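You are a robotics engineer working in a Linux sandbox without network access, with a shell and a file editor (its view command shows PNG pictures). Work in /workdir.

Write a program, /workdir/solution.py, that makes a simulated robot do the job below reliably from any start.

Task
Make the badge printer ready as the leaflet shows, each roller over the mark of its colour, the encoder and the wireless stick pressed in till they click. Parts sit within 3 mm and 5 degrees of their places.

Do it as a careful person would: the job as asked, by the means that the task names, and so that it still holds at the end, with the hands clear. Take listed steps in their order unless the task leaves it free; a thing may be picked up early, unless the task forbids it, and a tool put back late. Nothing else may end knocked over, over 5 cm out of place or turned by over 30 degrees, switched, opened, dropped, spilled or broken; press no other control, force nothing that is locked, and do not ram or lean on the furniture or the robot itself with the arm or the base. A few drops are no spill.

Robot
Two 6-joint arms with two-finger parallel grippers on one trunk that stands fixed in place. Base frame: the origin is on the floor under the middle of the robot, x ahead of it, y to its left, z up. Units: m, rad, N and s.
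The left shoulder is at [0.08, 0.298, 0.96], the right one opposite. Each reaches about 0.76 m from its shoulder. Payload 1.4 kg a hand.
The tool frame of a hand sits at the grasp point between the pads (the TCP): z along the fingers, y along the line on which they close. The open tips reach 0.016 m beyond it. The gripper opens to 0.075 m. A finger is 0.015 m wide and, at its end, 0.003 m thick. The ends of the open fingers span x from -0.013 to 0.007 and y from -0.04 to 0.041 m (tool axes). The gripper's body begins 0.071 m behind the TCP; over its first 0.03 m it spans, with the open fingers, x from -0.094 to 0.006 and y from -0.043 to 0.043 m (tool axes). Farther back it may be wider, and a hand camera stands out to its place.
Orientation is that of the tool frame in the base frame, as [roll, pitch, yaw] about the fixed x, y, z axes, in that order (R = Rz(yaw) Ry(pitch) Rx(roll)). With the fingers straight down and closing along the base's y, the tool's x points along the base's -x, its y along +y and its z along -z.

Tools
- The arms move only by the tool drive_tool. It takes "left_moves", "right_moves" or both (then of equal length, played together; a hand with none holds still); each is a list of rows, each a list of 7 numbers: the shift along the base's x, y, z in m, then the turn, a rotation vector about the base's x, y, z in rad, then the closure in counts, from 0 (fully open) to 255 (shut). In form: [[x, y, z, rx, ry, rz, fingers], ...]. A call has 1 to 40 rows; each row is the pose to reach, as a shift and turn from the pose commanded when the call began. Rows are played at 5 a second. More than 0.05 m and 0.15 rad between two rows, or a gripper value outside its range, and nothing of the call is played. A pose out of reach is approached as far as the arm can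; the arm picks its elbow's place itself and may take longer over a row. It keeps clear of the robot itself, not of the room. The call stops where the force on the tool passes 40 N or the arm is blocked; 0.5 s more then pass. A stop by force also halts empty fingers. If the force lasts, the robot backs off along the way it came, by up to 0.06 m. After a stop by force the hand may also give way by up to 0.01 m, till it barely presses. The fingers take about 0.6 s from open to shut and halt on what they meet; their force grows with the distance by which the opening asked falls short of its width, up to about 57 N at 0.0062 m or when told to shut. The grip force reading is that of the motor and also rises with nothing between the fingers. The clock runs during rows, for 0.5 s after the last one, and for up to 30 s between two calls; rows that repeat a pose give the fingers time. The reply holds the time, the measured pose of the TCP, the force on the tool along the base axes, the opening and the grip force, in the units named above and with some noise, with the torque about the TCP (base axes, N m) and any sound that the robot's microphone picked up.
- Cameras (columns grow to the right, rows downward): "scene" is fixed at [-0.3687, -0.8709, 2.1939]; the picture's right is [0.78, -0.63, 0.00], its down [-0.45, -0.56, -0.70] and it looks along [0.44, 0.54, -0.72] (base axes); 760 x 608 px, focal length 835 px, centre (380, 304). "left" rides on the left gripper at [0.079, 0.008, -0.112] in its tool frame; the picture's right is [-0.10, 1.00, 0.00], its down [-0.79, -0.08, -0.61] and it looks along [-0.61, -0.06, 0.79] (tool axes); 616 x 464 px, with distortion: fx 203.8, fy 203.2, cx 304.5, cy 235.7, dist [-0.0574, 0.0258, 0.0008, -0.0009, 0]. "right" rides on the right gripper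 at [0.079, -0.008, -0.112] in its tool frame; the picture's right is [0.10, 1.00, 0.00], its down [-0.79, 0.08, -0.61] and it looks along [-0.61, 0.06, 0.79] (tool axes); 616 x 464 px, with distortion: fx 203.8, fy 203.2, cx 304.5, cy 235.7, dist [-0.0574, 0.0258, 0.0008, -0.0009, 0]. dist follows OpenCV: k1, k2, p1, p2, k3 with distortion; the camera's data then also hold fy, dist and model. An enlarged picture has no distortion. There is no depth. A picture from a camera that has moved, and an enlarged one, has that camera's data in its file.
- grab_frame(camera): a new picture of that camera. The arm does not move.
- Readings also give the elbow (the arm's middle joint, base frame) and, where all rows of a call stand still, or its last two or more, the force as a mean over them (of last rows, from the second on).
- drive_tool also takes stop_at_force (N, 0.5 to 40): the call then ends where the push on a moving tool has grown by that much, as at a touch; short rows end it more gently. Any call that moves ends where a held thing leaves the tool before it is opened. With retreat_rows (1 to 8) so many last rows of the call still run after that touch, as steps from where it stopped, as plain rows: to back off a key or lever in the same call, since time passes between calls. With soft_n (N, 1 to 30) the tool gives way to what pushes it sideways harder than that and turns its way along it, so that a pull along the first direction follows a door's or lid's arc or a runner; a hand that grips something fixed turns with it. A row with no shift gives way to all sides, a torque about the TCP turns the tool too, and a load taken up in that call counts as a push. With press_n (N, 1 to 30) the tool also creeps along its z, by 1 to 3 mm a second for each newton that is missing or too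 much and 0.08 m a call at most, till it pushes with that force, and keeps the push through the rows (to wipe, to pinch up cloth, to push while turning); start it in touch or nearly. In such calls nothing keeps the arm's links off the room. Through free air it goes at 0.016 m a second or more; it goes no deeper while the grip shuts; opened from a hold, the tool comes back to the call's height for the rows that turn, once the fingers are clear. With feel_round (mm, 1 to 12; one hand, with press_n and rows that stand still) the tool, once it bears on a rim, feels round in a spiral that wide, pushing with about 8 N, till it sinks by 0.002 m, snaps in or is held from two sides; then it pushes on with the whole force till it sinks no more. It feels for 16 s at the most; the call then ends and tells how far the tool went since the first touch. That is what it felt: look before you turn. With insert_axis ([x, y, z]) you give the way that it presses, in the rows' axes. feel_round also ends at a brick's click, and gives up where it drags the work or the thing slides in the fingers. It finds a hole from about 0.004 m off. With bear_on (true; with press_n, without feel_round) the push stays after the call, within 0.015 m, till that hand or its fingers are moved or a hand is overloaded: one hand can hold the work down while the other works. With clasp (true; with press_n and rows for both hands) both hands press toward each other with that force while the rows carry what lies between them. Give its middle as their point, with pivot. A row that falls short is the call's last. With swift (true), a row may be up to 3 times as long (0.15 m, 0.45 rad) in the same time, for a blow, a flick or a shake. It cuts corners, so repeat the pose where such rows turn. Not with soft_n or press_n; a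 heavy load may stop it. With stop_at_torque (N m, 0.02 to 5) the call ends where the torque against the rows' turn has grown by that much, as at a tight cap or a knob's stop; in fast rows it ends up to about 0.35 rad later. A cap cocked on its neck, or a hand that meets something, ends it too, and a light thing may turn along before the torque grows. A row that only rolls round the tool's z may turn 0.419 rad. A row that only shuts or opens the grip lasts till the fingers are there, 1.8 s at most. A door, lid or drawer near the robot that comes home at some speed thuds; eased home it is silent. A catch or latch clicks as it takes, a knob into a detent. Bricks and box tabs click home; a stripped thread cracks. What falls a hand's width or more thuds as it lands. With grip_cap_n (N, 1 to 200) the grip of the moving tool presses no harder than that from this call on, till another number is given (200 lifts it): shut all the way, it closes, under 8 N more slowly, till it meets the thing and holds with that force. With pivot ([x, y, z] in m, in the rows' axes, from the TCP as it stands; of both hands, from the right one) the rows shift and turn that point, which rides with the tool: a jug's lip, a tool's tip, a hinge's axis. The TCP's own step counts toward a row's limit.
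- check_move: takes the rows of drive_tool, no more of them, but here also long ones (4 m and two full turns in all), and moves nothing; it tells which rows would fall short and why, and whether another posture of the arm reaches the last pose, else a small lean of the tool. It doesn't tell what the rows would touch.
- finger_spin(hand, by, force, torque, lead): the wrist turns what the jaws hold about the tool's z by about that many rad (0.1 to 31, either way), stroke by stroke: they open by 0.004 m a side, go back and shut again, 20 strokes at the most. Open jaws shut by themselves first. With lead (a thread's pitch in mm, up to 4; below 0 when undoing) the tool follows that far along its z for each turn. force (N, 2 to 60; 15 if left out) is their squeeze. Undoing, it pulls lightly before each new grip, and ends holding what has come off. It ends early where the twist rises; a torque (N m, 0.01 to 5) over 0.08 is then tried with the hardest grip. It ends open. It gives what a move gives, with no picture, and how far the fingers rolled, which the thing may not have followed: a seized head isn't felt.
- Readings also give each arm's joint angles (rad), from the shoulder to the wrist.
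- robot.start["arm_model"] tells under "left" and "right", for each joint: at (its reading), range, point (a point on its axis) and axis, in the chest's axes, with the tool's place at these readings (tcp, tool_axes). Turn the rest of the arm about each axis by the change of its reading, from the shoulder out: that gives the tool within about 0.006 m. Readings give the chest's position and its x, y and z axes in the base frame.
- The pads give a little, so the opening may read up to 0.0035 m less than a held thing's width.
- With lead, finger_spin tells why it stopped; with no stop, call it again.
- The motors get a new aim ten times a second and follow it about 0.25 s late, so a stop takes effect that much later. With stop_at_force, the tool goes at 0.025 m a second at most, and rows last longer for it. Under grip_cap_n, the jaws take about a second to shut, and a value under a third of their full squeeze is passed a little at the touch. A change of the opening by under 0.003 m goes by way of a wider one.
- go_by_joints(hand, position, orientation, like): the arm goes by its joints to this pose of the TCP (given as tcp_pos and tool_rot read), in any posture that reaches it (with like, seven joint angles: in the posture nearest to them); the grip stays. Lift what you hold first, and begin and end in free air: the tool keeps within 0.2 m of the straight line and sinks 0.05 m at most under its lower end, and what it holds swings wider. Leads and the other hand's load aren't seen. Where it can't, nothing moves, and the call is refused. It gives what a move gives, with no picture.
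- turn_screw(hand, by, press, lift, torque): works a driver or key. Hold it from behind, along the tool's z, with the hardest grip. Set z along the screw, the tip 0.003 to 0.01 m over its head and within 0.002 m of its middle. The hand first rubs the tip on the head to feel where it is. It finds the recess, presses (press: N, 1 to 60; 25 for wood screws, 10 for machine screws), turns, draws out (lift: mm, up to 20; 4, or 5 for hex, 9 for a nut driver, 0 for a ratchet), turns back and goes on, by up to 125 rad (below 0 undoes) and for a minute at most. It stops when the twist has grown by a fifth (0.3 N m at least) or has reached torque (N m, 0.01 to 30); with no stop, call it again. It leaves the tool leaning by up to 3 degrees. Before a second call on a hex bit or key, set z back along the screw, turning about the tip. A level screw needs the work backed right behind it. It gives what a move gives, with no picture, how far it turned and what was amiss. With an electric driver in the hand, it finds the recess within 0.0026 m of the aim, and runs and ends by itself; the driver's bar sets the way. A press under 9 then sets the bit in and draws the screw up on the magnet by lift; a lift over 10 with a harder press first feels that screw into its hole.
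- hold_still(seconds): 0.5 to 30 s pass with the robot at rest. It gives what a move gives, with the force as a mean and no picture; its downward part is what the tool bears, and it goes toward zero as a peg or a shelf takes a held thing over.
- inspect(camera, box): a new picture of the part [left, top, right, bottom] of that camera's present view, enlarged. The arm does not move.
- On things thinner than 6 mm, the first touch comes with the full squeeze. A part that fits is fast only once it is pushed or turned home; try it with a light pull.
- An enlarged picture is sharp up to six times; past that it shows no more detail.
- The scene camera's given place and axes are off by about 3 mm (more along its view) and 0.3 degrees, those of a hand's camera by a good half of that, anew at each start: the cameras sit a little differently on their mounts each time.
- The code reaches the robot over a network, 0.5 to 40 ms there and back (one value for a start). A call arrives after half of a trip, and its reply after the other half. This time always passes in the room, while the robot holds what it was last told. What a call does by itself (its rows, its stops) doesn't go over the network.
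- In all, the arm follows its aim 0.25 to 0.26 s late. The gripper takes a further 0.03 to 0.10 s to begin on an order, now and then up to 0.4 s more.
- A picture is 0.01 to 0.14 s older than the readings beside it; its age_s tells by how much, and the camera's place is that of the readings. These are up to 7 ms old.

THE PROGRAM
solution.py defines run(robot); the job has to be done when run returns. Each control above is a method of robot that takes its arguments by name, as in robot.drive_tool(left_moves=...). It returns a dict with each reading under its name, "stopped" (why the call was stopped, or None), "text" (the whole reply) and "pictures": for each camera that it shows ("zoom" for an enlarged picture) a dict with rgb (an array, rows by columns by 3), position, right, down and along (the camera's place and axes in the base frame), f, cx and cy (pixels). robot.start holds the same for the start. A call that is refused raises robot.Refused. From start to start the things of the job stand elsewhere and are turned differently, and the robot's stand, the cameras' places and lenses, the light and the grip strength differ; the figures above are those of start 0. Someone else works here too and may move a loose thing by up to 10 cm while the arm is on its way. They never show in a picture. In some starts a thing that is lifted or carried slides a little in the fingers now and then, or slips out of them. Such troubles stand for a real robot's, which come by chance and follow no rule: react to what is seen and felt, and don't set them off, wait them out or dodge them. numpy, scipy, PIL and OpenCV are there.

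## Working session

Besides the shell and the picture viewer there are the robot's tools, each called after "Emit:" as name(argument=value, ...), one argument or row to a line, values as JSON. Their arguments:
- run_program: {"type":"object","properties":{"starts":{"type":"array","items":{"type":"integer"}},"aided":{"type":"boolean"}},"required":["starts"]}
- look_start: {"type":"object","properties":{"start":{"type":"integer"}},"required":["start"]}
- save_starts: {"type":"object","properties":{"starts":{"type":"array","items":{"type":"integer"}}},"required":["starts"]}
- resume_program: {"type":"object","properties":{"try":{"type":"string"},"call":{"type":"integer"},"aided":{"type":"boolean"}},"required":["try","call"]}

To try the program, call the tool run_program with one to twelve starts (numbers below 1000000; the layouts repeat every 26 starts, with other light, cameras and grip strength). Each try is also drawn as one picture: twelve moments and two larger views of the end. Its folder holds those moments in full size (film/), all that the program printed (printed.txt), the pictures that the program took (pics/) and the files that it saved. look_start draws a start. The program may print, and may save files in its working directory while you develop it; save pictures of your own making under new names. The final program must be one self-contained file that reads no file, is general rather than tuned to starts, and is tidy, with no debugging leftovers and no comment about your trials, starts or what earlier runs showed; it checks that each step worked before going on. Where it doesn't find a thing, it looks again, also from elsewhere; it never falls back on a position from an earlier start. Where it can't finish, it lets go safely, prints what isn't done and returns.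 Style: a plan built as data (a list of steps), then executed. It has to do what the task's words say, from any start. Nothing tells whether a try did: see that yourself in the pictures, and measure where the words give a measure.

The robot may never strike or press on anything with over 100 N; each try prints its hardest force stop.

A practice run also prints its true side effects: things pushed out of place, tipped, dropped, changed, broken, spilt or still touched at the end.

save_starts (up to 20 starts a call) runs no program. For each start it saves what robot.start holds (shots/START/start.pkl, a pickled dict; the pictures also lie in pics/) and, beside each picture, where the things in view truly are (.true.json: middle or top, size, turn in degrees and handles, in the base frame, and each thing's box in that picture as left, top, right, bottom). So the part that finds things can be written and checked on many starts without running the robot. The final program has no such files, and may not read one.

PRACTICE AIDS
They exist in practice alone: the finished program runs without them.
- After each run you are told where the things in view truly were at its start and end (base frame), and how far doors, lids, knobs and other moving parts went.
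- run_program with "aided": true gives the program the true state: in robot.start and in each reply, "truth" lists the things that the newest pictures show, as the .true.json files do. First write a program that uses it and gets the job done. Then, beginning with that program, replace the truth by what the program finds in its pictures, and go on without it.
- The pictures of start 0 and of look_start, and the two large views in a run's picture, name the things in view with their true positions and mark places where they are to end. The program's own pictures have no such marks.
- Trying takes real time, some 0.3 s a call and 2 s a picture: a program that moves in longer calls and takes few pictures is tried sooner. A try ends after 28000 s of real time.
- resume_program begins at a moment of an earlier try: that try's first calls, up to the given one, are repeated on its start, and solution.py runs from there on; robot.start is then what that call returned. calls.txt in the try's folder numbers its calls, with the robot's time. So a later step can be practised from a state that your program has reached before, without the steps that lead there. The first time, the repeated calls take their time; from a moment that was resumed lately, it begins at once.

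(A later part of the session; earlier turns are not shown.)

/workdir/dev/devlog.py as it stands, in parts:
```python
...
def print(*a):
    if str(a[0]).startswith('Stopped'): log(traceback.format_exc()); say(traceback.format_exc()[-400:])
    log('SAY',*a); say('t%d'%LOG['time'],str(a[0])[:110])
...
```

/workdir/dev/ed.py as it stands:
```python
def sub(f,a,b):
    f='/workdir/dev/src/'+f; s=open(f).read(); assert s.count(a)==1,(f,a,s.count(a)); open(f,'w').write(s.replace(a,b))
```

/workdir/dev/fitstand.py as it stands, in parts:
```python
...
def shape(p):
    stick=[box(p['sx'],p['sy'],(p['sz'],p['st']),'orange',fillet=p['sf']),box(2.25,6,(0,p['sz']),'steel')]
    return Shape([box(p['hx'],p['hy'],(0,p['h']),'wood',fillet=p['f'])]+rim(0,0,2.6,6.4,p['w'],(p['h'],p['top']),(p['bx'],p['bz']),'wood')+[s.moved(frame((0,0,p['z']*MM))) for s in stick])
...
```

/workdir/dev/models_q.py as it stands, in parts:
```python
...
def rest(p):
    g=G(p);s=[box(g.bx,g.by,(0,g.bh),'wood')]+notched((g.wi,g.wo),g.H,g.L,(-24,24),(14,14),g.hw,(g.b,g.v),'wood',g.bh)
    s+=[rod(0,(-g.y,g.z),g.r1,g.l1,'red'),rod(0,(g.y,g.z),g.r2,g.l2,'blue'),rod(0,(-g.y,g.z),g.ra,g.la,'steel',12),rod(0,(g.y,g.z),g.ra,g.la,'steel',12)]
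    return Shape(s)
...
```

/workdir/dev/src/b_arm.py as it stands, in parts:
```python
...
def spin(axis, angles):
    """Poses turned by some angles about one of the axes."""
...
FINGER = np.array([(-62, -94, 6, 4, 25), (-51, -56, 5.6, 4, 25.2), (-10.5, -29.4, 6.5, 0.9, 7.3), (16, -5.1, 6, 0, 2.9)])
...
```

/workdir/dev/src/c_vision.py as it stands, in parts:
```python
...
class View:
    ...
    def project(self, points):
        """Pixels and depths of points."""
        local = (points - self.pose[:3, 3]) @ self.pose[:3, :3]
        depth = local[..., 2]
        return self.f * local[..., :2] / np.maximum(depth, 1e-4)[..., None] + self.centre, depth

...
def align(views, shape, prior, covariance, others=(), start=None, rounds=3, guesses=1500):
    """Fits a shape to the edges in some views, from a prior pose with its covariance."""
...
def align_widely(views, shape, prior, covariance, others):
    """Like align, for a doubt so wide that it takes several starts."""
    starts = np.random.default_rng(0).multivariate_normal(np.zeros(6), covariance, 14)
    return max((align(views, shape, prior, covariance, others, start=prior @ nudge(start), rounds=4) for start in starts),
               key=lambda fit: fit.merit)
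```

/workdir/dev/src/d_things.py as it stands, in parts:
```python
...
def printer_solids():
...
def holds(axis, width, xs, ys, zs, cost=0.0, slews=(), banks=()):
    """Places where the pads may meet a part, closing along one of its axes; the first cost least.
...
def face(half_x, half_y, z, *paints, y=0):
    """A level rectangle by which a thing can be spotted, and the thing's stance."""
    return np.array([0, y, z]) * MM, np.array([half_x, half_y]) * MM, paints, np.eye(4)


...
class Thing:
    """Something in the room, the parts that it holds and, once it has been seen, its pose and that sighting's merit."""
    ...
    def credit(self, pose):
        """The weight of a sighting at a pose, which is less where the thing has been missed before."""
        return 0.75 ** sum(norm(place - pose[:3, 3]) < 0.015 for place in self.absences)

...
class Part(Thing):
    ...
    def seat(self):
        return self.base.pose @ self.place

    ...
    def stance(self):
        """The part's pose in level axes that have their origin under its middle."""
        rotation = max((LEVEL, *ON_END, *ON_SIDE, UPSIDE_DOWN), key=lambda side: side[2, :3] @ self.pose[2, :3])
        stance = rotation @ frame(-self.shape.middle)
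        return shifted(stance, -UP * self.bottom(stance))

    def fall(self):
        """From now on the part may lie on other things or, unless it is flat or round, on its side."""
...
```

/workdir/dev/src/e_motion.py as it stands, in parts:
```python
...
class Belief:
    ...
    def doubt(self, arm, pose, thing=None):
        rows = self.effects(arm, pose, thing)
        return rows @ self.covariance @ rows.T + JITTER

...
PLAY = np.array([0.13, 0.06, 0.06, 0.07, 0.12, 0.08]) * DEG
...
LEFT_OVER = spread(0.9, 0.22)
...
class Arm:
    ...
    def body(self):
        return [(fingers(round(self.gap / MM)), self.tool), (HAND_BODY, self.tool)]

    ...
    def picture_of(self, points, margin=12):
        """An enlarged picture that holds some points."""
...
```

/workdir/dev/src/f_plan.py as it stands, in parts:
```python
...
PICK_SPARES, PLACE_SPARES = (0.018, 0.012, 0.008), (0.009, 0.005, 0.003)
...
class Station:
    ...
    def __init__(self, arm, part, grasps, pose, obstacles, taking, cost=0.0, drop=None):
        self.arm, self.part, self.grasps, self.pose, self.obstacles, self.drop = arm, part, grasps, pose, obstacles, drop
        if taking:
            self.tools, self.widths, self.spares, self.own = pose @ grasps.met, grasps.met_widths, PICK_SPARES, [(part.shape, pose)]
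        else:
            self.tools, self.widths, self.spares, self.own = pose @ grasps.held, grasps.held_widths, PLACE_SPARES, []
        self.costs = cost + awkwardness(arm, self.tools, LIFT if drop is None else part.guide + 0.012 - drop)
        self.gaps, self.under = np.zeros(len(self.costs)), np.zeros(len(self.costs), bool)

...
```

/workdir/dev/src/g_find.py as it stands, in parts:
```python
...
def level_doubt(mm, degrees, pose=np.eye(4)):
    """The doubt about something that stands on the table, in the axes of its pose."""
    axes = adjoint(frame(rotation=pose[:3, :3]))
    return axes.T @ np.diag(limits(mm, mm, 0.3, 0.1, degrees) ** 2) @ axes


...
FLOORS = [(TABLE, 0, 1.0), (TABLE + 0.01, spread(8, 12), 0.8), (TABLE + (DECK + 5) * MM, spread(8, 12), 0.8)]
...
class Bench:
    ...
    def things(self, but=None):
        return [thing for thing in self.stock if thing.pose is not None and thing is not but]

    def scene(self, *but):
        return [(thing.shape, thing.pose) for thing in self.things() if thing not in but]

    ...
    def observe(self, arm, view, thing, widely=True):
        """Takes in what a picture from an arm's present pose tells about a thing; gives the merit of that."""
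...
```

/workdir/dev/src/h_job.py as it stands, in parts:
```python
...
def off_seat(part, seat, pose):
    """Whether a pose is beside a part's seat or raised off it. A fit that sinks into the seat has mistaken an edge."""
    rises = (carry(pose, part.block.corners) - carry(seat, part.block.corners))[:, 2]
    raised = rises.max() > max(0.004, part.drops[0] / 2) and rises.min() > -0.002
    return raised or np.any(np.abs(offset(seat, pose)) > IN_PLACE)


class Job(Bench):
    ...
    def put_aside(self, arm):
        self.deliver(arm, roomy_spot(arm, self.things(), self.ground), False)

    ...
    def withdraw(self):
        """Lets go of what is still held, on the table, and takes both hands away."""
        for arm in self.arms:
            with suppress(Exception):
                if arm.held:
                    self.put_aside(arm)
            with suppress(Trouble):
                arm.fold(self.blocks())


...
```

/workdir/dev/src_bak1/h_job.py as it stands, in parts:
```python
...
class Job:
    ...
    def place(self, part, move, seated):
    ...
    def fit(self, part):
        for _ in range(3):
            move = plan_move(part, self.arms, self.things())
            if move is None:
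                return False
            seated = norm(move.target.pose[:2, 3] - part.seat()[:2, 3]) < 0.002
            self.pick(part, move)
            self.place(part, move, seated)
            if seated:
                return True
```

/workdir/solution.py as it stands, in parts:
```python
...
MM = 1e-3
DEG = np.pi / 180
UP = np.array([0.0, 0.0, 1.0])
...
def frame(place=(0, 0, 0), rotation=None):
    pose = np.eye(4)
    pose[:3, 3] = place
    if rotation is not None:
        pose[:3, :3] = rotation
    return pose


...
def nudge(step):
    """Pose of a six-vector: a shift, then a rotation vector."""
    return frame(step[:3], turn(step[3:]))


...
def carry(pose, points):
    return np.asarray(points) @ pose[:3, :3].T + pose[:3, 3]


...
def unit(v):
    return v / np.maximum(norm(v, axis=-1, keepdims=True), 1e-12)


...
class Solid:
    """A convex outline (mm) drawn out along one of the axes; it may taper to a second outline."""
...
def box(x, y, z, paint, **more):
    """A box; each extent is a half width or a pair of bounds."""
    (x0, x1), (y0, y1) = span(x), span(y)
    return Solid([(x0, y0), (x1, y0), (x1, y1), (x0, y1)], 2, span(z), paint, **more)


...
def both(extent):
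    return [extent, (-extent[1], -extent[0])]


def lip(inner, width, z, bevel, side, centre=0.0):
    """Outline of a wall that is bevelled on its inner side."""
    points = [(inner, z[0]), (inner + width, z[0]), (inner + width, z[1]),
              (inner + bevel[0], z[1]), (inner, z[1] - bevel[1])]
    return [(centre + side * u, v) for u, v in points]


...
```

```bash
cd /workdir/runs; grep -a -n -E "^(PLAN|RELEASE|SAY|DONE)" 054_start116/log.txt | sed -n 20,40p | cut -c1-200; a=$(grep -a -n "PLAN card weight" 054_start116/log.txt | head -1 | cut -d: -f1); b=$(grep -a -n "SAY card weight" 054_start116/log.txt | head -1 | cut -d: -f1); sed -n "${a},${b}p" 054_start116/log.txt | grep -a -E "REL|weight|PLAN|fingers" | sed 's/dq\[[^]]*\] miss\[[^]]*\]//' | cut -c1-170 | head -90
```

```text
407:RELEASE cost0.8 gap62 dropNone at[415.4 -211.9 0.0] wanted [415.4 -211.9 0.0]
418:PLAN card stack right cost2.9 w54 gap 72 tilt15u q[ -2  36  96  50 -14  88] -> tilt75d q[  6  64  41  57 -73 -68] to [582.6 -109.0 837.5]  c216 7.8s
432:RELEASE cost2.5 gap62 drop0.036000000000000004 at[582.7 -109.0 179.1] wanted [582.6 -109.0 179.1]
496:DONE card stack True [0.2 -0.0 0.1 -0.0 0.0 0.1] t513
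497:PLAN card weight right cost4.4 w31 gap 48 skew-19/0 tilt55d q[  4  71  43  14 -21 -14] -> tilt55d q[27 38 85  6 22 18] to [582.6 -108.8 827.8]  c254 5.4s
511:RELEASE cost1.8 gap38 drop0.012 at[582.3 -108.9 -0.9] wanted [582.6 -108.8 -0.9]
799:SAY card weight: it does not go in
803:RELEASE cost2.1 gap37 dropNone at[515.4 -261.9 0.0] wanted [465.4 -261.9 -1.4]
814:PLAN card weight right cost1.7 w28 gap 46 tilt30d q[ 5 39 93 19 -5 -8] -> tilt30d q[23 53 46 54 12 22] to [582.2 -109.2 822.1]  c408 0.3s
825:RELEASE cost0.6 gap36 drop0.0 at[582.2 -109.5 -1.0] wanted [582.2 -109.2 -1.0]
881:DONE card weight True [0.9 0.6 0.6 0.0 -0.0 -0.0] t831
882:PLAN hopper lid right cost1.0 w36 gap 54 tilt35d q[ 43  31 105  36  35  78] -> tilt35d q[24 47 53 48 14 21] to [582.4 -109.2 845.2]  c440 0.6s
893:RELEASE cost0.3 gap44 drop0.0 at[582.5 -109.1 179.0] wanted [582.4 -109.2 179.0]
922:DONE hopper lid True [-0.3 -0.4 0.2 -0.0 0.0 -0.3] t867
923:PLAN catcher right cost3.8 w60 gap 75 tilt25d q[ -8  62  47  49  -9 -21] -> tilt25d q[ 32  38  90  56  25 101] to [390.4 -136.9 740.0]  c458 7.5s
934:RELEASE cost0.1 gap68 dropNone at[390.4 -136.9 22.5] wanted [390.4 -136.9 22.5]
945:PLAN catcher left cost0.8 w3 gap 20 tilt25d q[-55  59  50  66 -24 -75] -> tilt25d q[-11  50  54  51  -4  -8] to [585.8 151.7 798.9]  c474 0.4s
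961:RELEASE cost0.1 gap11 drop0.0 at[585.3 152.1 -0.8] wanted [585.8 151.7 -0.9]
991:DONE catcher True [0.2 -0.3 0.3 0.0 0.0 0.1] t959
992:PLAN wireless stick left cost0.3 w18 gap 36 tilt20d q[-42  58  47  58 -10 -28] -> tilt20d q[-17  46  59  57  -5 -14] to [537.2 152.7 799.2]  c497 0.3s
1012:RELEASE cost0.1 gap26 drop0.0 at[537.0 152.8 179.2] wanted [537.2 152.7 179.2]
PLAN card weight right cost4.4 w31 gap 48 skew-19/0 tilt55d q[  4  71  43  14 -21 -14] -> tilt55d q[27 38 85  6 22 18] to [582.6 -108.8 827.8]  c254 5.4s
    pic91 card weight q0.63 n82 d[-1.3 -5.4 -0.9 -0.2 -0.3 -0.5] sd[1.9 2.1 1.4 0.3 0.3 1.8]
    pic92 card weight q0.55 n69 d[-0.4 -0.5 0.1 -0.1 -0.2 -0.1] sd[1.0 1.1 0.8 0.2 0.2 0.3]
  fingers 0.0 -> 29.3
    pic94 card weight q0.51 n40 d[0.2 -0.1 -0.5 -0.0 1.0 0.7] sd[1.7 0.9 1.5 1.2 2.0 1.2]
    pic94 card weight q0.36 n36 d[0.2 0.9 3.8 -0.1 -8.5 0.1] sd[4.7 1.2 4.1 1.5 6.9 1.3]
    pic94 card weight q0.61 n47 d[0.1 -0.8 -0.6 0.1 1.3 5.1] sd[8.2 2.7 7.1 5.2 11.9 5.0]
RELEASE cost1.8 gap38 drop0.012 at[582.3 -108.9 -0.9] wanted [582.6 -108.8 -0.9]
  r p28  mm[1.8 0.4 -0.8] gap29.3 t540 c265 REL[-2.1 0.1 53.0 0.3 -0.1 179.8]
    pic95 card weight q0.53 n21 d[-0.0 0.0 0.1 -0.0 0.1 0.0] sd[0.3 0.2 0.3 0.3 0.5 0.3]
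    pic95 card weight q0.55 n22 d[-3.4 0.6 -0.6 -0.0 1.8 0.4] sd[4.7 1.2 4.1 1.6 6.9 1.3]
    pic95 card weight q0.61 n28 d[0.4 0.8 4.1 0.8 -8.7 7.9] sd[8.2 2.8 7.1 5.3 11.9 5.0]
  r p8  mm[2.0 0.0 2.5] gap29.3 t543 c267 REL[-2.2 -0.1 37.7 0.5 -0.1 180.0]
    pic96 card weight q0.58 n23 d[-0.0 0.0 0.0 0.1 0.0 0.0] sd[0.3 0.2 0.3 0.3 0.5 0.3]
    pic96 card weight q0.53 n26 d[-2.2 0.3 3.8 0.2 -8.2 -0.2] sd[4.7 1.2 4.1 1.6 6.9 1.3]
    pic96 card weight q0.66 n32 d[-1.4 0.4 3.8 0.8 -8.4 7.7] sd[8.2 2.8 7.1 5.3 11.9 5.0]
  r p5  mm[0.5 1.4 1.2] gap29.3 t545 c269 REL[-1.7 -2.4 37.4 -0.2 -0.9 -179.5]
  r p5  mm[0.5 0.8 2.5] gap29.3 t546 c270 REL[-2.0 -1.6 37.6 -0.2 -0.7 -179.8]
  r p5  mm[0.8 -0.2 1.0] gap29.3 t548 c271 REL[-1.9 -0.8 37.5 -0.1 -0.6 -179.9]
    pic97 card weight q0.57 n23 d[-0.0 0.0 -0.0 0.0 -0.0 0.0] sd[0.3 0.2 0.3 0.3 0.5 0.3]
    pic97 card weight q0.59 n24 d[-2.9 0.4 0.6 0.0 -1.3 0.2] sd[4.7 1.2 4.1 1.6 6.9 1.3]
    pic97 card weight q0.66 n32 d[-1.7 0.5 3.8 0.8 -8.4 8.2] sd[8.2 2.8 7.1 5.3 11.9 5.0]
  r p4  mm[0.4 1.0 3.4] gap29.3 t550 c273 REL[-0.0 -1.0 28.5 1.1 0.1 -179.8]
  r p4  mm[3.4 3.6 9.2] gap29.3 t553 c274 REL[-4.0 -4.0 29.2 -1.0 -1.1 -179.8]
  r p8 push5  mm[0.2 0.2 -0.3] gap29.3 t556 c275 REL[-4.2 -4.3 27.0 -1.2 -1.2 -179.7]
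  r p4  mm[5.4 3.7 8.9] gap29.3 t558 c276 REL[-6.0 -4.1 27.4 -3.6 -2.4 -179.5]
    pic98 card weight q0.07 n2 d[-0.0 0.0 0.1 -0.1 0.1 -0.0] sd[0.3 0.2 0.3 0.3 0.5 0.3]
    pic98 card weight q0.39 n16 d[-5.9 1.3 -1.4 2.9 9.4 1.1] sd[4.7 1.2 4.1 1.6 6.9 1.3]
    pic98 card weight q0.72 n24 d[-3.5 0.3 3.7 3.1 -2.2 0.7] sd[8.2 2.8 7.1 5.3 11.9 5.0]
  r p8  mm[-1.2 -0.1 0.8] gap29.3 t560 c278 REL[-1.1 -3.8 39.8 -6.9 -7.2 -178.5]
  r p8  mm[0.3 0.8 0.7] gap29.3 t563 c279 REL[-0.4 -0.5 36.0 -0.1 0.1 -179.9]
    pic99 card weight q0.73 n29 d[-0.0 -0.0 -0.0 -0.0 0.0 0.0] sd[0.3 0.2 0.3 0.3 0.5 0.3]
    pic99 card weight q0.73 n29 d[-1.2 0.5 -0.3 -0.1 0.6 0.4] sd[4.5 1.1 4.0 1.6 6.9 1.2]
    pic99 card weight q0.86 n34 d[0.8 0.0 -0.1 0.1 0.1 6.1] sd[7.8 2.5 7.0 5.3 11.9 5.0]
  r p5  mm[0.0 0.4 0.3] gap29.3 t565 c281 REL[-0.7 -0.7 35.5 0.2 1.5 179.7]
    pic100 card weight q0.74 n29 d[-0.0 -0.0 0.0 -0.0 0.0 0.0] sd[0.3 0.2 0.3 0.3 0.5 0.3]
    pic100 card weight q0.75 n30 d[-0.9 0.4 -0.1 -0.0 0.4 0.3] sd[4.5 1.1 4.0 1.6 6.9 1.2]
    pic100 card weight q0.86 n33 d[0.9 0.0 0.1 0.1 -0.1 5.9] sd[7.8 2.5 7.0 5.3 11.9 5.0]
  r p4  mm[1.0 0.3 4.3] gap29.3 t568 c283 REL[-0.3 0.3 29.5 -0.6 1.0 179.7]
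  r p4  mm[3.0 1.9 8.9] gap29.3 t570 c284 REL[-3.3 -1.7 29.6 1.0 1.9 179.6]
  r p8 push5  mm[0.2 0.9 1.7] gap29.3 t573 c285 REL[-3.6 -2.7 29.4 1.5 2.1 179.7]
  r p4  mm[4.8 3.4 8.8] gap29.3 t576 c286 REL[-5.3 -3.4 29.5 3.7 3.4 179.6]
    pic101 card weight q0.75 n26 d[0.0 0.0 -0.1 0.1 -0.1 -0.0] sd[0.3 0.2 0.3 0.3 0.5 0.3]
    pic101 card weight q0.76 n26 d[0.3 -0.2 -0.0 0.2 -0.3 -0.1] sd[4.5 1.1 4.0 1.6 6.9 1.2]
    pic101 card weight q0.86 n36 d[2.5 -0.7 0.2 0.2 -0.8 3.1] sd[7.8 2.5 7.0 5.3 11.9 5.0]
  r p8  mm[0.2 0.1 1.8] gap29.3 t578 c288 REL[-5.4 -2.8 40.8 3.7 3.5 179.5]
  r p8  mm[-0.7 -0.7 0.5] gap29.3 t579 c289 REL[0.7 1.1 35.6 0.1 -0.0 179.7]
    pic102 card weight q0.72 n29 d[-0.0 -0.0 0.0 -0.1 0.0 0.0] sd[0.3 0.2 0.3 0.3 0.5 0.3]
    pic102 card weight q0.72 n29 d[0.5 -0.3 -0.0 -0.2 0.1 0.2] sd[4.5 1.1 4.0 1.6 6.9 1.2]
    pic102 card weight q0.81 n32 d[1.9 -0.7 0.1 -0.1 -0.2 3.9] sd[7.8 2.5 7.0 5.3 11.9 5.0]
  r p5  mm[0.9 -0.2 2.7] gap29.3 t581 c291 REL[-2.0 0.1 37.8 1.2 0.8 179.6]
  r p5  mm[0.2 -0.2 -0.3] gap29.3 t583 c292 REL[-1.2 -0.3 36.4 -0.4 -0.8 -180.0]
    pic103 card weight q0.74 n29 d[0.0 -0.0 0.0 -0.0 0.0 0.0] sd[0.3 0.2 0.3 0.3 0.5 0.3]
    pic103 card weight q0.75 n30 d[0.4 -0.1 0.0 -0.1 0.0 0.2] sd[4.5 1.1 4.0 1.6 6.9 1.2]
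    pic103 card weight q0.90 n34 d[0.3 0.5 0.0 0.1 0.0 7.1] sd[7.8 2.5 7.0 5.3 11.9 5.0]
  r p5  mm[-0.4 0.5 -0.4] gap29.3 t584 c294 REL[-0.7 -1.1 36.3 -0.5 -0.7 -179.9]
  r p5  mm[-0.1 0.8 0.3] gap29.3 t586 c295 REL[-0.6 -1.3 36.7 -0.5 -0.8 -179.9]
  r p5  mm[-0.5 -1.3 -1.9] gap29.3 t588 c296 REL[-0.4 1.1 33.1 0.2 -0.1 179.5]
    pic104 card weight q0.76 n30 d[-0.0 0.0 0.0 0.1 0.1 0.0] sd[0.3 0.2 0.3 0.3 0.5 0.3]
    pic104 card weight q0.78 n30 d[0.5 -0.2 -0.1 0.1 0.2 0.2] sd[4.5 1.1 4.0 1.6 6.9 1.2]
    pic104 card weight q0.86 n33 d[2.5 -0.9 0.1 0.1 -0.4 2.7] sd[7.8 2.5 7.0 5.3 11.9 5.0]
  r p5  mm[-0.2 -0.1 -2.0] gap29.3 t589 c298 REL[-0.4 -0.2 33.0 -0.0 -0.5 -180.0]
    pic105 card weight q0.72 n29 d[0.0 -0.0 0.0 -0.0 0.0 0.0] sd[0.3 0.2 0.3 0.3 0.5 0.3]
    pic105 card weight q0.75 n29 d[3.1 -1.2 0.2 -0.0 -0.6 0.8] sd[4.5 1.1 4.0 1.6 6.9 1.2]
    pic105 card weight q0.77 n30 d[2.5 -0.9 0.2 0.1 -0.5 2.8] sd[7.8 2.5 7.0 5.3 11.9 5.0]
  r p4  mm[0.4 0.5 4.0] gap29.3 t591 c300 REL[0.6 -0.2 29.1 -0.3 -0.1 180.0]
  r p4  mm[3.1 3.1 8.8] gap29.3 t594 c301 REL[-3.5 -3.1 29.2 -1.8 -1.2 -179.9]
  r p8 push5  mm[1.3 1.0 2.2] gap29.3 t597 c302 REL[-5.0 -4.2 29.5 -2.5 -1.7 -179.9]
  r p4  mm[6.7 2.9 8.5] gap29.3 t599 c303 REL[-7.3 -2.9 29.5 -5.2 -2.9 -179.8]
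    pic106 card weight q0.73 n23 d[-0.0 0.0 0.0 0.2 0.1 0.0] sd[0.3 0.2 0.3 0.3 0.5 0.3]
    pic106 card weight q0.76 n24 d[0.8 -0.2 0.0 0.5 0.3 -0.1] sd[4.5 1.1 4.0 1.6 6.9 1.2]
    pic106 card weight q0.79 n24 d[2.9 -0.9 0.2 0.5 -0.3 1.9] sd[7.8 2.5 7.0 5.3 11.9 5.0]
  r p8  mm[0.1 -0.4 3.3] gap29.3 t601 c305 REL[-6.9 -3.3 42.5 -5.3 -3.3 -179.8]
  r p8  mm[1.2 0.5 2.5] gap29.3 t604 c306 REL[-1.4 -0.2 37.7 0.4 0.0 179.9]
    pic107 card weight q0.73 n29 d[-0.0 -0.0 0.0 -0.0 0.1 0.0] sd[0.3 0.2 0.3 0.3 0.5 0.3]
    pic107 card weight q0.75 n29 d[-0.5 0.2 -0.2 -0.1 0.6 0.2] sd[4.5 1.1 4.0 1.6 6.9 1.2]
    pic107 card weight q0.80 n31 d[2.2 -0.8 0.0 -0.0 -0.0 3.0] sd[7.8 2.5 7.0 5.3 11.9 5.0]
  r p5  mm[-0.1 0.4 -0.0] gap29.3 t606 c308 REL[-1.2 -0.6 35.0 0.2 1.1 179.7]
    pic108 card weight q0.74 n29 d[-0.0 -0.0 -0.0 -0.0 0.0 0.0] sd[0.3 0.2 0.3 0.3 0.5 0.3]
    pic108 card weight q0.75 n30 d[0.6 -0.3 -0.1 -0.0 0.1 0.1] sd[4.5 1.1 4.0 1.7 6.9 1.2]
    pic108 card weight q0.84 n32 d[1.8 -0.5 0.0 0.0 -0.2 3.9] sd[7.8 2.5 7.0 5.3 11.9 5.0]
  r p4  mm[0.8 1.0 4.3] gap29.3 t608 c310 REL[-0.4 -0.4 29.4 -0.6 0.6 179.7]
  r p4  mm[3.4 2.8 8.8] gap29.3 t611 c311 REL[-3.8 -2.8 29.5 1.4 1.8 179.8]
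  r p8 push5  mm[0.8 0.1 2.0] gap29.3 t614 c312 REL[-4.8 -3.0 29.5 2.2 2.2 179.7]
  r p4  mm[5.8 3.4 8.8] gap29.3 t616 c313 REL[-6.3 -3.4 29.7 4.7 3.6 179.5]
    pic109 card weight q0.68 n23 d[0.0 0.0 -0.0 0.2 0.0 -0.0] sd[0.3 0.2 0.3 0.3 0.5 0.3]
    pic109 card weight q0.72 n25 d[1.0 -0.3 0.1 0.5 -0.0 -0.1] sd[4.5 1.1 4.0 1.7 6.9 1.2]
    pic109 card weight q0.76 n25 d[2.9 -0.8 0.3 0.5 -0.6 2.2] sd[7.8 2.5 7.0 5.3 11.9 5.0]
  r p8  mm[0.9 -0.2 0.2] gap29.3 t618 c315 REL[-6.9 -2.7 39.3 4.5 3.8 179.2]
  r p8  mm[-0.1 -0.4 -2.0] gap29.3 t620 c316 REL[0.0 1.1 33.1 0.1 -0.1 -179.9]
```

```bash
cd /workdir/dev; grep -n -E '.{121,}' src/*.py
```

```text
src/b_arm.py:88:FINGER = np.array([(-62, -94, 6, 4, 25), (-51, -56, 5.6, 4, 25.2), (-10.5, -29.4, 6.5, 0.9, 7.3), (16, -5.1, 6, 0, 2.9)])
src/c_vision.py:218:    return max((align(views, shape, prior, covariance, others, start=prior @ nudge(start), rounds=4) for start in starts),
src/d_things.py:40:        solids += [box(29.4, y, (DECK, DECK + 27), "grey"), Solid(lip(65.4, 3.3, lips, (2.2, 5), side), 0, span(32.7), "grey")]
src/d_things.py:51:    ribbon = [((-9.5, 9.5), "cyan")] + [(y, "yellow") for y in both((9.5, 28.5))] + [(y, "pink") for y in both((28.5, 36))]
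src/d_things.py:65:    skews = list(product(*([0] + [side * angle for angle in angles for side in (1, -1)] for angles in (slews, banks))))[1:]
src/d_things.py:66:    return [(np.array([x, y, z]) * MM, axis, width * MM, cost + 0.15 * ((xs.index(x) + 1) // 2 + (ys.index(y) + 1) // 2 + zs.index(z)), skews)
src/d_things.py:185:             + holds(2, 20, (12, -12), (0, 20, -20), (10,), cost=1.0) + holds(2, 20, (20, -20), (0, 5, -5), (10,), cost=1.0),
src/d_things.py:187:        Part("card weight", [box(26, 41, (0, 8), "gold"), box(5, 14, (6, 20), "gold", fillet=1.5)], face(26, 41, 8, "gold"),
src/d_things.py:192:             0.5, hopper, (0, 0, 46), 6, 1.1, holds(1, 36, (0,), (0,), (18,), **knob) + holds(0, 10, (0,), (0,), (18,), **knob)),
src/d_things.py:208:        Thing("roller rest", [box(42, 46, (0, 4), "wood")] + bearings(44, 24, 4, 14, 24, "wood"), [face(42, 46, 4, "wood")],
src/d_things.py:210:        Thing("stick stand", [box(16.5, 14.3, (0, 10), "wood", fillet=1)] + rim(0, 0, 2.6, 6.4, 5.1, (10, 18.5), (2, 2), "wood"),
src/d_things.py:216:    return Thing("printer", printer_solids(), [face(26, 6, DECK, "red", y=ROLLER_Y), face(26, 6, DECK, "blue", y=-ROLLER_Y)],
src/e_motion.py:110:        belief.renew(self, np.diag(np.r_[np.diag(spread(4, 0.5)), np.full(6, 2 * DEG) ** 2, np.diag(LEFT_OVER), PLAY ** 2]))
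src/e_motion.py:204:        return np.array([self.reach(frame(start[:3, 3] + s * way[:3], turn(s * way[3:]) @ start[:3, :3])) for s in shares])
src/e_motion.py:214:        for level, fold in [(z, 0) for z in np.arange(0.77, 0.94, 0.02)] + [(z, f) for z in (0.86, 0.92, 1.0) for f in (0, 0.3, 0.6, 1)]:
src/e_motion.py:259:            rows = np.array([[*(pose[:3, 3] - self.aim[:3, 3]), *unturn(pose[:3, :3] @ self.aim[:3, :3].T)] for pose in poses[:40]])
src/e_motion.py:261:            reply = self.call("drive_tool", **{self.name + "_moves": [row + [closure] for row in rows.tolist()]}, **options)
src/f_plan.py:26:    between = (z < FINGER[-1, 0] - 1) & (x < FINGER[-1, 2]) & (x > np.interp(z, FINGER[:, 0], FINGER[:, 1])) & (np.abs(y) < 38)
src/f_plan.py:56:                rows += [(met[k] @ frame((0, (a - b) / 2, 0)), max(round(a + b, 3), width) + 0.001, held[k % len(held)], width, costs[k])
src/f_plan.py:66:    """A pose at which an arm takes or leaves a part, and what each grasp costs there; at a seat, how far the part falls."""
src/f_plan.py:69:        self.arm, self.part, self.grasps, self.pose, self.obstacles, self.drop = arm, part, grasps, pose, obstacles, drop
src/f_plan.py:71:            self.tools, self.widths, self.spares, self.own = pose @ grasps.met, grasps.met_widths, PICK_SPARES, [(part.shape, pose)]
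src/f_plan.py:135:    return [Station(arm, part, grasps, shifted(part.seat() @ lean @ flip, UP * drop), obstacles, False, 0.3 * rank + leaning, drop)
src/f_plan.py:141:    """For poses on the table, all in one stance, the share of its wanted room that a part has; none far from the other things."""
src/f_plan.py:159:        poses = np.array([frame((x, y, height)) for x, y in places])[:, None] @ spin(2, np.arange(16) * np.pi / 8) @ stance
src/f_plan.py:241:    rooms = np.min([thing.block.gap(carry(inv(thing.pose), spots[:, :3, 3])) for thing in things if thing is not part], 0)
src/f_plan.py:257:        return min((station for station in stations if np.isfinite(station.costs[0])), key=lambda s: s.costs[0], default=None)
src/f_plan.py:261:        costs = 10 * norm(spots[:, :2, 3] - wanted[:2, 3], axis=1) + 3 * norm(spots[:, :3, :3] - wanted[:3, :3], axis=(1, 2))
src/f_shove.py:12:                     for angles in product(range(-45, 46, 15), range(0, 71, 2), (-113, -95, -65, -30, 0, 30, 65, 95, 113))])
src/f_shove.py:67:                found.append(cls(part, point + UP * 0.008, -side * axes[axis] * min(1.5 * half.max(), 0.04), top - 0.008))
src/f_shove.py:83:            tools[:, :3, 3] = at - np.c_[np.sum(points * touching[..., None], 1)[:, :2] / touching.sum(1)[:, None], lowest]
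src/f_shove.py:101:        turns = np.arcsin(np.minimum(np.abs((poses[:, :3, :3] @ stance[0, :3]) @ (goals[:, :3, :3] @ stance[1, :3]).T), 1))
src/g_find.py:12:    """The likeliest poses of a level rectangle of some paints at some height, outside some shapes and perhaps near a place."""
src/g_find.py:32:        across, down = (cv2.transform(cv2.Sobel(top, -1, *order) ** 2, np.array([[1.0, 1, 1, 0]])) for order in ((1, 0), (0, 1)))
src/g_find.py:64:    """How much a view speaks for or against the ring being on top of the encoder at a pose; nil where that is hidden."""
src/g_find.py:68:    if unit(rays).mean(0) @ pose[:3, 2] > -0.3 or np.mean(bare & view.holds(view.project(rays + view.pose[:3, 3])[0], 3)) < 0.75:
src/g_find.py:189:        return any(other.bulk.gap(carry(inv(other.pose) @ pose, thing.outline)).min() < 0.008 for other in self.things(thing))
src/g_find.py:192:        """The places in a view where a thing may be, each as merit, guess, its doubt, fit, and the things in the way."""
src/g_find.py:197:        areas = [(*FLOORS[0], sure, None)] + [(*floor, [], thing.fell_at) for floor in FLOORS if thing.fell_at is not None]
src/g_find.py:204:                fit = align([view], shape, guess, inv(inv(self.belief.doubt(arm, guess) + unseen) + rough), sure + arm.body())
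src/g_find.py:213:        for merit, guess, unseen, fit, rivals, arm, view in sorted(options, key=lambda o: -o[0] * thing.credit(o[3].pose)):
src/g_find.py:215:            if merit > least and credit * merit > max([thing.merit] + [other.merit + (other is self.printer) for other in rivals]):
src/g_find.py:222:                thing.merit = credit * max([merit] + [self.observe(*other, thing) for other in views if other[1] is not view])
src/g_find.py:243:                thing.merit = max(thing.merit, *[thing.credit(thing.pose) * self.observe(arm, view, thing) for arm, view in views])
src/g_find.py:293:        self.ground = np.concatenate([self.ground] + [carry(thing.pose, thing.block.corners)[:, :2] for thing in self.things()])
src/h_job.py:28:    """Whether the pads meet a part's top and bottom, so that only the bare table is a plain enough ground to see it against."""
src/h_job.py:46:        return method([view], arm.held.shape, arm.tool @ hold, to_part @ doubt @ to_part.T, self.scene(arm.held) + arm.body())
src/h_job.py:75:        view = arm.picture_of(np.r_[carry(part.pose, part.block.corners), carry(thing.pose, thing.block.corners)], 14 + 3000 * size)
src/h_job.py:99:        """Makes sure that a part is where it was, unless that is hidden; seen with too little merit, it is sought close by."""
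src/h_job.py:118:        fit = max((align_widely([view], part.shape, pose, self.belief.doubt(arm, pose) + level_doubt(13, 12, pose), others)
src/h_job.py:145:            if off_seat(part, part.seat() @ flip, far.pose) and far.merit > max(1.3 * near.merit, 0.3) and not part.click:
src/h_job.py:214:        sizes = np.r_[across, across, 3 * MM, 1.7 * DEG, 1.7 * DEG, np.clip(across / norm(part.shape.high[:2]), 0.4 * DEG, 2 * DEG)]
src/h_job.py:332:            if any(can_take(part, part.pose, Grasps.of(part, arms), self.arms, later, *demands) for arms in ((), self.arms)):
```

```bash
cd /workdir/dev; cat > wrap.py <<'P'
from ed import sub
def S(f,*pairs):
    for a,b in zip(pairs[::2],pairs[1::2]): sub(f,a,b)
S('b_arm.py',
'FINGER = np.array([(-62, -94, 6, 4, 25), (-51, -56, 5.6, 4, 25.2), (-10.5,','FINGER = np.array([(-62, -94, 6, 4, 25), (-51, -56, 5.6, 4, 25.2),\n                   (-10.5,')
S('c_vision.py',
'start=prior @ nudge(start), rounds=4) for start in starts),\n               key=lambda fit: fit.merit)','start=prior @ nudge(start), rounds=4)\n                for start in starts), key=lambda fit: fit.merit)')
S('d_things.py',
'"grey"), Solid(lip(65.4','"grey"),\n                   Solid(lip(65.4',
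'''    ribbon = [((-9.5, 9.5), "cyan")] + [(y, "yellow") for y in both((9.5, 28.5))] + [(y, "pink") for y in both((28.5, 36))]''',
'''    ribbon = ([((-9.5, 9.5), "cyan")] + [(y, "yellow") for y in both((9.5, 28.5))]
              + [(y, "pink") for y in both((28.5, 36))])''',
'for side in (1, -1)] for angles in (slews, banks))))[1:]','for side in (1, -1)]\n                           for angles in (slews, banks))))[1:]',
'width * MM, cost + 0.15 * (','width * MM,\n             cost + 0.15 * (',
'(10,), cost=1.0) + holds(2, 20, (20, -20)','(10,), cost=1.0)\n             + holds(2, 20, (20, -20)',
'fillet=1.5)], face(26, 41, 8, "gold"),\n             2.9,','fillet=1.5)],\n             face(26, 41, 8, "gold"), 2.9,',
'0.5, hopper, (0, 0, 46), 6, 1.1, holds(','0.5, hopper, (0, 0, 46), 6, 1.1,\n             holds(',
'24, "wood"), [face(42, 46, 4, "wood")],\n','24, "wood"),\n              [face(42, 46, 4, "wood")],\n',
'Thing("stick stand", [box(','Thing("stick stand",\n              [box(',
'printer_solids(), [face(26, 6','printer_solids(),\n                 [face(26, 6')
S('e_motion.py',
'np.full(6, 2 * DEG) ** 2, np.diag(LEFT_OVER), PLAY ** 2]))','np.full(6, 2 * DEG) ** 2,\n                                         np.diag(LEFT_OVER), PLAY ** 2]))',
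'@ start[:3, :3])) for s in shares])','@ start[:3, :3]))\n                         for s in shares])',
'''        for level, fold in [(z, 0) for z in np.arange(0.77, 0.94, 0.02)] + [(z, f) for z in (0.86, 0.92, 1.0) for f in (0, 0.3, 0.6, 1)]:''',
'''        for level, fold in ([(z, 0) for z in np.arange(0.77, 0.94, 0.02)]
                            + [(z, f) for z in (0.86, 0.92, 1.0) for f in (0, 0.3, 0.6, 1)]):''',
'.T)] for pose in poses[:40]])','.T)]\n                             for pose in poses[:40]])',
'for row in rows.tolist()]}, **options)','for row in rows.tolist()]},\n                              **options)')
S('f_plan.py',
'''    between = (z < FINGER[-1, 0] - 1) & (x < FINGER[-1, 2]) & (x > np.interp(z, FINGER[:, 0], FINGER[:, 1])) & (np.abs(y) < 38)''',
'''    between = ((z < FINGER[-1, 0] - 1) & (x < FINGER[-1, 2]) & (x > np.interp(z, FINGER[:, 0], FINGER[:, 1]))
               & (np.abs(y) < 38))''',
'width) + 0.001, held[k','width) + 0.001,\n                          held[k',
'"""A pose at which an arm takes or leaves a part, and what each grasp costs there; at a seat, how far the part falls."""','"""A pose at which an arm takes or leaves a part, what each grasp costs there and, at a seat, the part\'s fall."""',
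'self.arm, self.part, self.grasps, self.pose, self.obstacles, self.drop = arm, part, grasps, pose, obstacles, drop','self.arm, self.part, self.grasps = arm, part, grasps\n        self.pose, self.obstacles, self.drop = pose, obstacles, drop',
'self.tools, self.widths, self.spares, self.own = pose @ grasps.met, grasps.met_widths, PICK_SPARES, [(part.shape, pose)]','self.tools, self.widths = pose @ grasps.met, grasps.met_widths\n            self.spares, self.own = PICK_SPARES, [(part.shape, pose)]',
'self.tools, self.widths, self.spares, self.own = pose @ grasps.held, grasps.held_widths, PLACE_SPARES, []','self.tools, self.widths = pose @ grasps.held, grasps.held_widths\n            self.spares, self.own = PLACE_SPARES, []',
'UP * drop), obstacles, False, 0.3','UP * drop), obstacles, False,\n                    0.3',
'"""For poses on the table, all in one stance, the share of its wanted room that a part has; none far from the other things."""','"""For poses on the table in one stance, the share of its wanted room that a part has; none far from the rest."""',
'''        poses = np.array([frame((x, y, height)) for x, y in places])[:, None] @ spin(2, np.arange(16) * np.pi / 8) @ stance
        poses = poses.reshape(-1, 4, 4)''',
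'''        poses = np.array([frame((x, y, height)) for x, y in places])
        poses = (poses[:, None] @ spin(2, np.arange(16) * np.pi / 8) @ stance).reshape(-1, 4, 4)''',
'spots[:, :3, 3])) for thing in things if thing is not part], 0)','spots[:, :3, 3]))\n                    for thing in things if thing is not part], 0)',
'if np.isfinite(station.costs[0])), key=lambda s: s.costs[0], default=None)','if np.isfinite(station.costs[0])),\n                   key=lambda station: station.costs[0], default=None)',
'costs = 10 * norm(spots[:, :2, 3] - wanted[:2, 3], axis=1) + 3 * norm(spots[:, :3, :3] - wanted[:3, :3], axis=(1, 2))','costs = (10 * norm(spots[:, :2, 3] - wanted[:2, 3], axis=1)\n                 + 3 * norm(spots[:, :3, :3] - wanted[:3, :3], axis=(1, 2)))')
S('f_shove.py',
'range(0, 71, 2), (-113,','range(0, 71, 2),\n                                           (-113,',
'found.append(cls(part, point + UP * 0.008, -side * axes[axis] * min(1.5 * half.max(), 0.04), top - 0.008))','way = -side * axes[axis] * min(1.5 * half.max(), 0.04)\n                found.append(cls(part, point + UP * 0.008, way, top - 0.008))',
'tools[:, :3, 3] = at - np.c_[np.sum(points * touching[..., None], 1)[:, :2] / touching.sum(1)[:, None], lowest]','contact = np.sum(points * touching[..., None], 1)[:, :2] / touching.sum(1)[:, None]\n            tools[:, :3, 3] = at - np.c_[contact, lowest]',
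'turns = np.arcsin(np.minimum(np.abs((poses[:, :3, :3] @ stance[0, :3]) @ (goals[:, :3, :3] @ stance[1, :3]).T), 1))','sines = (poses[:, :3, :3] @ stance[0, :3]) @ (goals[:, :3, :3] @ stance[1, :3]).T\n        turns = np.arcsin(np.minimum(np.abs(sines), 1))')
S('g_find.py',
'"""The likeliest poses of a level rectangle of some paints at some height, outside some shapes and perhaps near a place."""','"""The likeliest poses of a painted level rectangle at some height, outside some shapes, perhaps near a place."""',
'np.array([[1.0, 1, 1, 0]])) for order in','np.array([[1.0, 1, 1, 0]]))\n                        for order in',
'"""How much a view speaks for or against the ring being on top of the encoder at a pose; nil where that is hidden."""','"""How much a view speaks for or against the ring being on top of the encoder at a pose; nil where it is hidden."""',
'    if unit(rays).mean(0) @ pose[:3, 2] > -0.3 or np.mean(bare & view.holds(view.project(rays + view.pose[:3, 3])[0], 3)) < 0.75:','    shown = bare & view.holds(view.project(rays + view.pose[:3, 3])[0], 3)\n    if unit(rays).mean(0) @ pose[:3, 2] > -0.3 or np.mean(shown) < 0.75:',
'.min() < 0.008 for other in self.things(thing))','.min() < 0.008\n                   for other in self.things(thing))',
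'"""The places in a view where a thing may be, each as merit, guess, its doubt, fit, and the things in the way."""','"""The places in a view where a thing may be, each as merit, guess, its doubt, fit and the things in the way."""',
'areas = [(*FLOORS[0], sure, None)] + [(*floor','areas = [(*FLOORS[0], sure, None)]\n        areas += [(*floor',
'fit = align([view], shape, guess, inv(inv(self.belief.doubt(arm, guess) + unseen) + rough), sure + arm.body())','doubt = inv(inv(self.belief.doubt(arm, guess) + unseen) + rough)\n                fit = align([view], shape, guess, doubt, sure + arm.body())',
'for merit, guess, unseen, fit, rivals, arm, view in sorted(options, key=lambda o: -o[0] * thing.credit(o[3].pose)):','options.sort(key=lambda option: -option[0] * thing.credit(option[3].pose))\n        for merit, guess, unseen, fit, rivals, arm, view in options:',
'if merit > least and credit * merit > max([thing.merit] + [other.merit + (other is self.printer) for other in rivals]):','to_beat = max([thing.merit] + [other.merit + (other is self.printer) for other in rivals])\n            if merit > least and credit * merit > to_beat:',
'thing.merit = credit * max([merit] + [self.observe(*other, thing) for other in views if other[1] is not view])','further = [self.observe(*other, thing) for other in views if other[1] is not view]\n                thing.merit = credit * max([merit] + further)',
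'* self.observe(arm, view, thing) for arm, view in views])','* self.observe(arm, view, thing)\n                                                 for arm, view in views])',
'self.ground = np.concatenate([self.ground] + [carry(thing.pose, thing.block.corners)[:, :2] for thing in self.things()])','corners = [carry(thing.pose, thing.block.corners)[:, :2] for thing in self.things()]\n        self.ground = np.concatenate([self.ground] + corners)')
S('h_job.py',
'''"""Whether the pads meet a part's top and bottom, so that only the bare table is a plain enough ground to see it against."""''','''"""Whether the pads meet a part's top and bottom, so that it shows well only against the bare table."""''',
'to_part @ doubt @ to_part.T, self.scene(arm.held)','to_part @ doubt @ to_part.T,\n                      self.scene(arm.held)',
'view = arm.picture_of(np.r_[carry(part.pose, part.block.corners), carry(thing.pose, thing.block.corners)], 14 + 3000 * size)','corners = np.r_[carry(part.pose, part.block.corners), carry(thing.pose, thing.block.corners)]\n        view = arm.picture_of(corners, 14 + 3000 * size)',
'"""Makes sure that a part is where it was, unless that is hidden; seen with too little merit, it is sought close by."""','"""Makes sure that a part is where it was, unless that is hidden; if poorly seen, it is sought close by."""',
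'''fit = max((align_widely([view], part.shape, pose, self.belief.doubt(arm, pose) + level_doubt(13, 12, pose), others)
                   for pose in poses), key=lambda fit: fit.merit)''','''doubts = [self.belief.doubt(arm, pose) + level_doubt(13, 12, pose) for pose in poses]
        fit = max((align_widely([view], part.shape, pose, doubt, others) for pose, doubt in zip(poses, doubts)),
                  key=lambda fit: fit.merit)''',
'if off_seat(part, part.seat() @ flip, far.pose) and far.merit > max(1.3 * near.merit, 0.3) and not part.click:','clearly = far.merit > max(1.3 * near.merit, 0.3)\n            if off_seat(part, part.seat() @ flip, far.pose) and clearly and not part.click:',
'sizes = np.r_[across, across, 3 * MM, 1.7 * DEG, 1.7 * DEG, np.clip(across / norm(part.shape.high[:2]), 0.4 * DEG, 2 * DEG)]','yaw = np.clip(across / norm(part.shape.high[:2]), 0.4 * DEG, 2 * DEG)\n        sizes = np.r_[across, across, 3 * MM, 1.7 * DEG, 1.7 * DEG, yaw]',
'later, *demands) for arms in ((), self.arms)):','later, *demands)\n                   for arms in ((), self.arms)):',
'''            with suppress(Exception):
                if arm.held:
                    self.put_aside(arm)
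''','''            for _ in range(3):
                with suppress(Exception):
                    if arm.held:
                        self.put_aside(arm)
''')
P
python wrap.py; grep -n -E '.{121,}' src/*.py; ./mk.sh
python - <<'P'
import ast,glob,difflib,re,collections
a=''.join(open(f).read() for f in sorted(glob.glob('src_bak14/*.py'))); b=open('../solution.py').read()
for l in difflib.unified_diff(ast.unparse(ast.parse(a)).split('\n'),ast.unparse(ast.parse(b)).split('\n'),n=0,lineterm=''):
    if not l.startswith('@@') and '"""' not in l: print(l[:190])
t=ast.parse(b); c=collections.Counter(re.findall(r'[A-Za-z_]\w*',b))
names=[n.name for n in ast.walk(t) if isinstance(n,(ast.FunctionDef,ast.ClassDef))]+[n.id for n in ast.walk(t) if isinstance(n,ast.Name) and isinstance(n.ctx,ast.Store)]+[n.attr for n in ast.walk(t) if isinstance(n,ast.Attribute) and isinstance(n.ctx,ast.Store)]+[a.name for n in ast.walk(t) if isinstance(n,(ast.Import,ast.ImportFrom)) for a in n.names]
print('once:',sorted({n for n in names if c[n]==1}))
P
```

```text
--- 
+++ 
-        self.arm, self.part, self.grasps, self.pose, self.obstacles, self.drop = (arm, part, grasps, pose, obstacles, drop)
+        self.arm, self.part, self.grasps = (arm, part, grasps)
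+        self.pose, self.obstacles, self.drop = (pose, obstacles, drop)
-            self.tools, self.widths, self.spares, self.own = (pose @ grasps.met, grasps.met_widths, PICK_SPARES, [(part.shape, pose)])
+            self.tools, self.widths = (pose @ grasps.met, grasps.met_widths)
+            self.spares, self.own = (PICK_SPARES, [(part.shape, pose)])
-            self.tools, self.widths, self.spares, self.own = (pose @ grasps.held, grasps.held_widths, PLACE_SPARES, [])
+            self.tools, self.widths = (pose @ grasps.held, grasps.held_widths)
+            self.spares, self.own = (PLACE_SPARES, [])
-        poses = np.array([frame((x, y, height)) for x, y in places])[:, None] @ spin(2, np.arange(16) * np.pi / 8) @ stance
-        poses = poses.reshape(-1, 4, 4)
+        poses = np.array([frame((x, y, height)) for x, y in places])
+        poses = (poses[:, None] @ spin(2, np.arange(16) * np.pi / 8) @ stance).reshape(-1, 4, 4)
-        return min((station for station in stations if np.isfinite(station.costs[0])), key=lambda s: s.costs[0], default=None)
+        return min((station for station in stations if np.isfinite(station.costs[0])), key=lambda station: station.costs[0], default=None)
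-                found.append(cls(part, point + UP * 0.008, -side * axes[axis] * min(1.5 * half.max(), 0.04), top - 0.008))
+                way = -side * axes[axis] * min(1.5 * half.max(), 0.04)
+                found.append(cls(part, point + UP * 0.008, way, top - 0.008))
-            tools[:, :3, 3] = at - np.c_[np.sum(points * touching[..., None], 1)[:, :2] / touching.sum(1)[:, None], lowest]
+            contact = np.sum(points * touching[..., None], 1)[:, :2] / touching.sum(1)[:, None]
+            tools[:, :3, 3] = at - np.c_[contact, lowest]
-        turns = np.arcsin(np.minimum(np.abs(poses[:, :3, :3] @ stance[0, :3] @ (goals[:, :3, :3] @ stance[1, :3]).T), 1))
+        sines = poses[:, :3, :3] @ stance[0, :3] @ (goals[:, :3, :3] @ stance[1, :3]).T
+        turns = np.arcsin(np.minimum(np.abs(sines), 1))
-    if unit(rays).mean(0) @ pose[:3, 2] > -0.3 or np.mean(bare & view.holds(view.project(rays + view.pose[:3, 3])[0], 3)) < 0.75:
+    shown = bare & view.holds(view.project(rays + view.pose[:3, 3])[0], 3)
+    if unit(rays).mean(0) @ pose[:3, 2] > -0.3 or np.mean(shown) < 0.75:
-        areas = [(*FLOORS[0], sure, None)] + [(*floor, [], thing.fell_at) for floor in FLOORS if thing.fell_at is not None]
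+        areas = [(*FLOORS[0], sure, None)]
+        areas += [(*floor, [], thing.fell_at) for floor in FLOORS if thing.fell_at is not None]
-                fit = align([view], shape, guess, inv(inv(self.belief.doubt(arm, guess) + unseen) + rough), sure + arm.body())
+                doubt = inv(inv(self.belief.doubt(arm, guess) + unseen) + rough)
+                fit = align([view], shape, guess, doubt, sure + arm.body())
-        for merit, guess, unseen, fit, rivals, arm, view in sorted(options, key=lambda o: -o[0] * thing.credit(o[3].pose)):
+        options.sort(key=lambda option: -option[0] * thing.credit(option[3].pose))
+        for merit, guess, unseen, fit, rivals, arm, view in options:
-            if merit > least and credit * merit > max([thing.merit] + [other.merit + (other is self.printer) for other in rivals]):
+            to_beat = max([thing.merit] + [other.merit + (other is self.printer) for other in rivals])
+            if merit > least and credit * merit > to_beat:
-                thing.merit = credit * max([merit] + [self.observe(*other, thing) for other in views if other[1] is not view])
+                further = [self.observe(*other, thing) for other in views if other[1] is not view]
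+                thing.merit = credit * max([merit] + further)
-        self.ground = np.concatenate([self.ground] + [carry(thing.pose, thing.block.corners)[:, :2] for thing in self.things()])
+        corners = [carry(thing.pose, thing.block.corners)[:, :2] for thing in self.things()]
+        self.ground = np.concatenate([self.ground] + corners)
-        view = arm.picture_of(np.r_[carry(part.pose, part.block.corners), carry(thing.pose, thing.block.corners)], 14 + 3000 * size)
+        corners = np.r_[carry(part.pose, part.block.corners), carry(thing.pose, thing.block.corners)]
+        view = arm.picture_of(corners, 14 + 3000 * size)
-        fit = max((align_widely([view], part.shape, pose, self.belief.doubt(arm, pose) + level_doubt(13, 12, pose), others) for pose in poses), key=lambda fit: fit.merit)
+        doubts = [self.belief.doubt(arm, pose) + level_doubt(13, 12, pose) for pose in poses]
+        fit = max((align_widely([view], part.shape, pose, doubt, others) for pose, doubt in zip(poses, doubts)), key=lambda fit: fit.merit)
-            if off_seat(part, part.seat() @ flip, far.pose) and far.merit > max(1.3 * near.merit, 0.3) and (not part.click):
+            clearly = far.merit > max(1.3 * near.merit, 0.3)
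+            if off_seat(part, part.seat() @ flip, far.pose) and clearly and (not part.click):
-        sizes = np.r_[across, across, 3 * MM, 1.7 * DEG, 1.7 * DEG, np.clip(across / norm(part.shape.high[:2]), 0.4 * DEG, 2 * DEG)]
+        yaw = np.clip(across / norm(part.shape.high[:2]), 0.4 * DEG, 2 * DEG)
+        sizes = np.r_[across, across, 3 * MM, 1.7 * DEG, 1.7 * DEG, yaw]
-            with suppress(Exception):
-                if arm.held:
-                    self.put_aside(arm)
+            for _ in range(3):
+                with suppress(Exception):
+                    if arm.held:
+                        self.put_aside(arm)
once: []
```

```bash
cd /workdir/dev; cp -r src src_bak15; cp ../solution.py final_v1.py; tail -15 ../solution.py; ls ../runs | sed 's/.*start//' | sort -n | uniq | tr '\n' ' '
```

```text
    ("press the wireless stick in till it clicks", Job.fit, "wireless stick"),
]


def run(robot):
    job = Job(robot)
    for done, (_, action, *arguments) in enumerate(PLAN):
        try:
            action(job, *arguments)
        except Exception as reason:
            print(f"Stopped: {reason}. Not done: " + "; ".join(words for words, *_ in PLAN[done:]))
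            break
    else:
        print("The printer is ready.")
    job.withdraw()
0 1 2 3 4 5 6 7 8 9 10 11 12 13 14 15 16 19 20 21 22 23 24 25 28 29 30 31 32 33 34 35 36 37 38 39 40 41 42 43 44 45 46 47 48 49 50 52 53 54 55 56 57 58 59 60 61 62 63 64 65 66 67 68 69 70 71 72 73 74 75 76 77 80 83 85 86 87 89 90 96 97 100 101 102 103 104 105 106 107 108 109 110 111 112 113 114 115 116 117 118 119 120 121 122 123 124 127 137 138 141 160 163 164 167 171 193 219 
```

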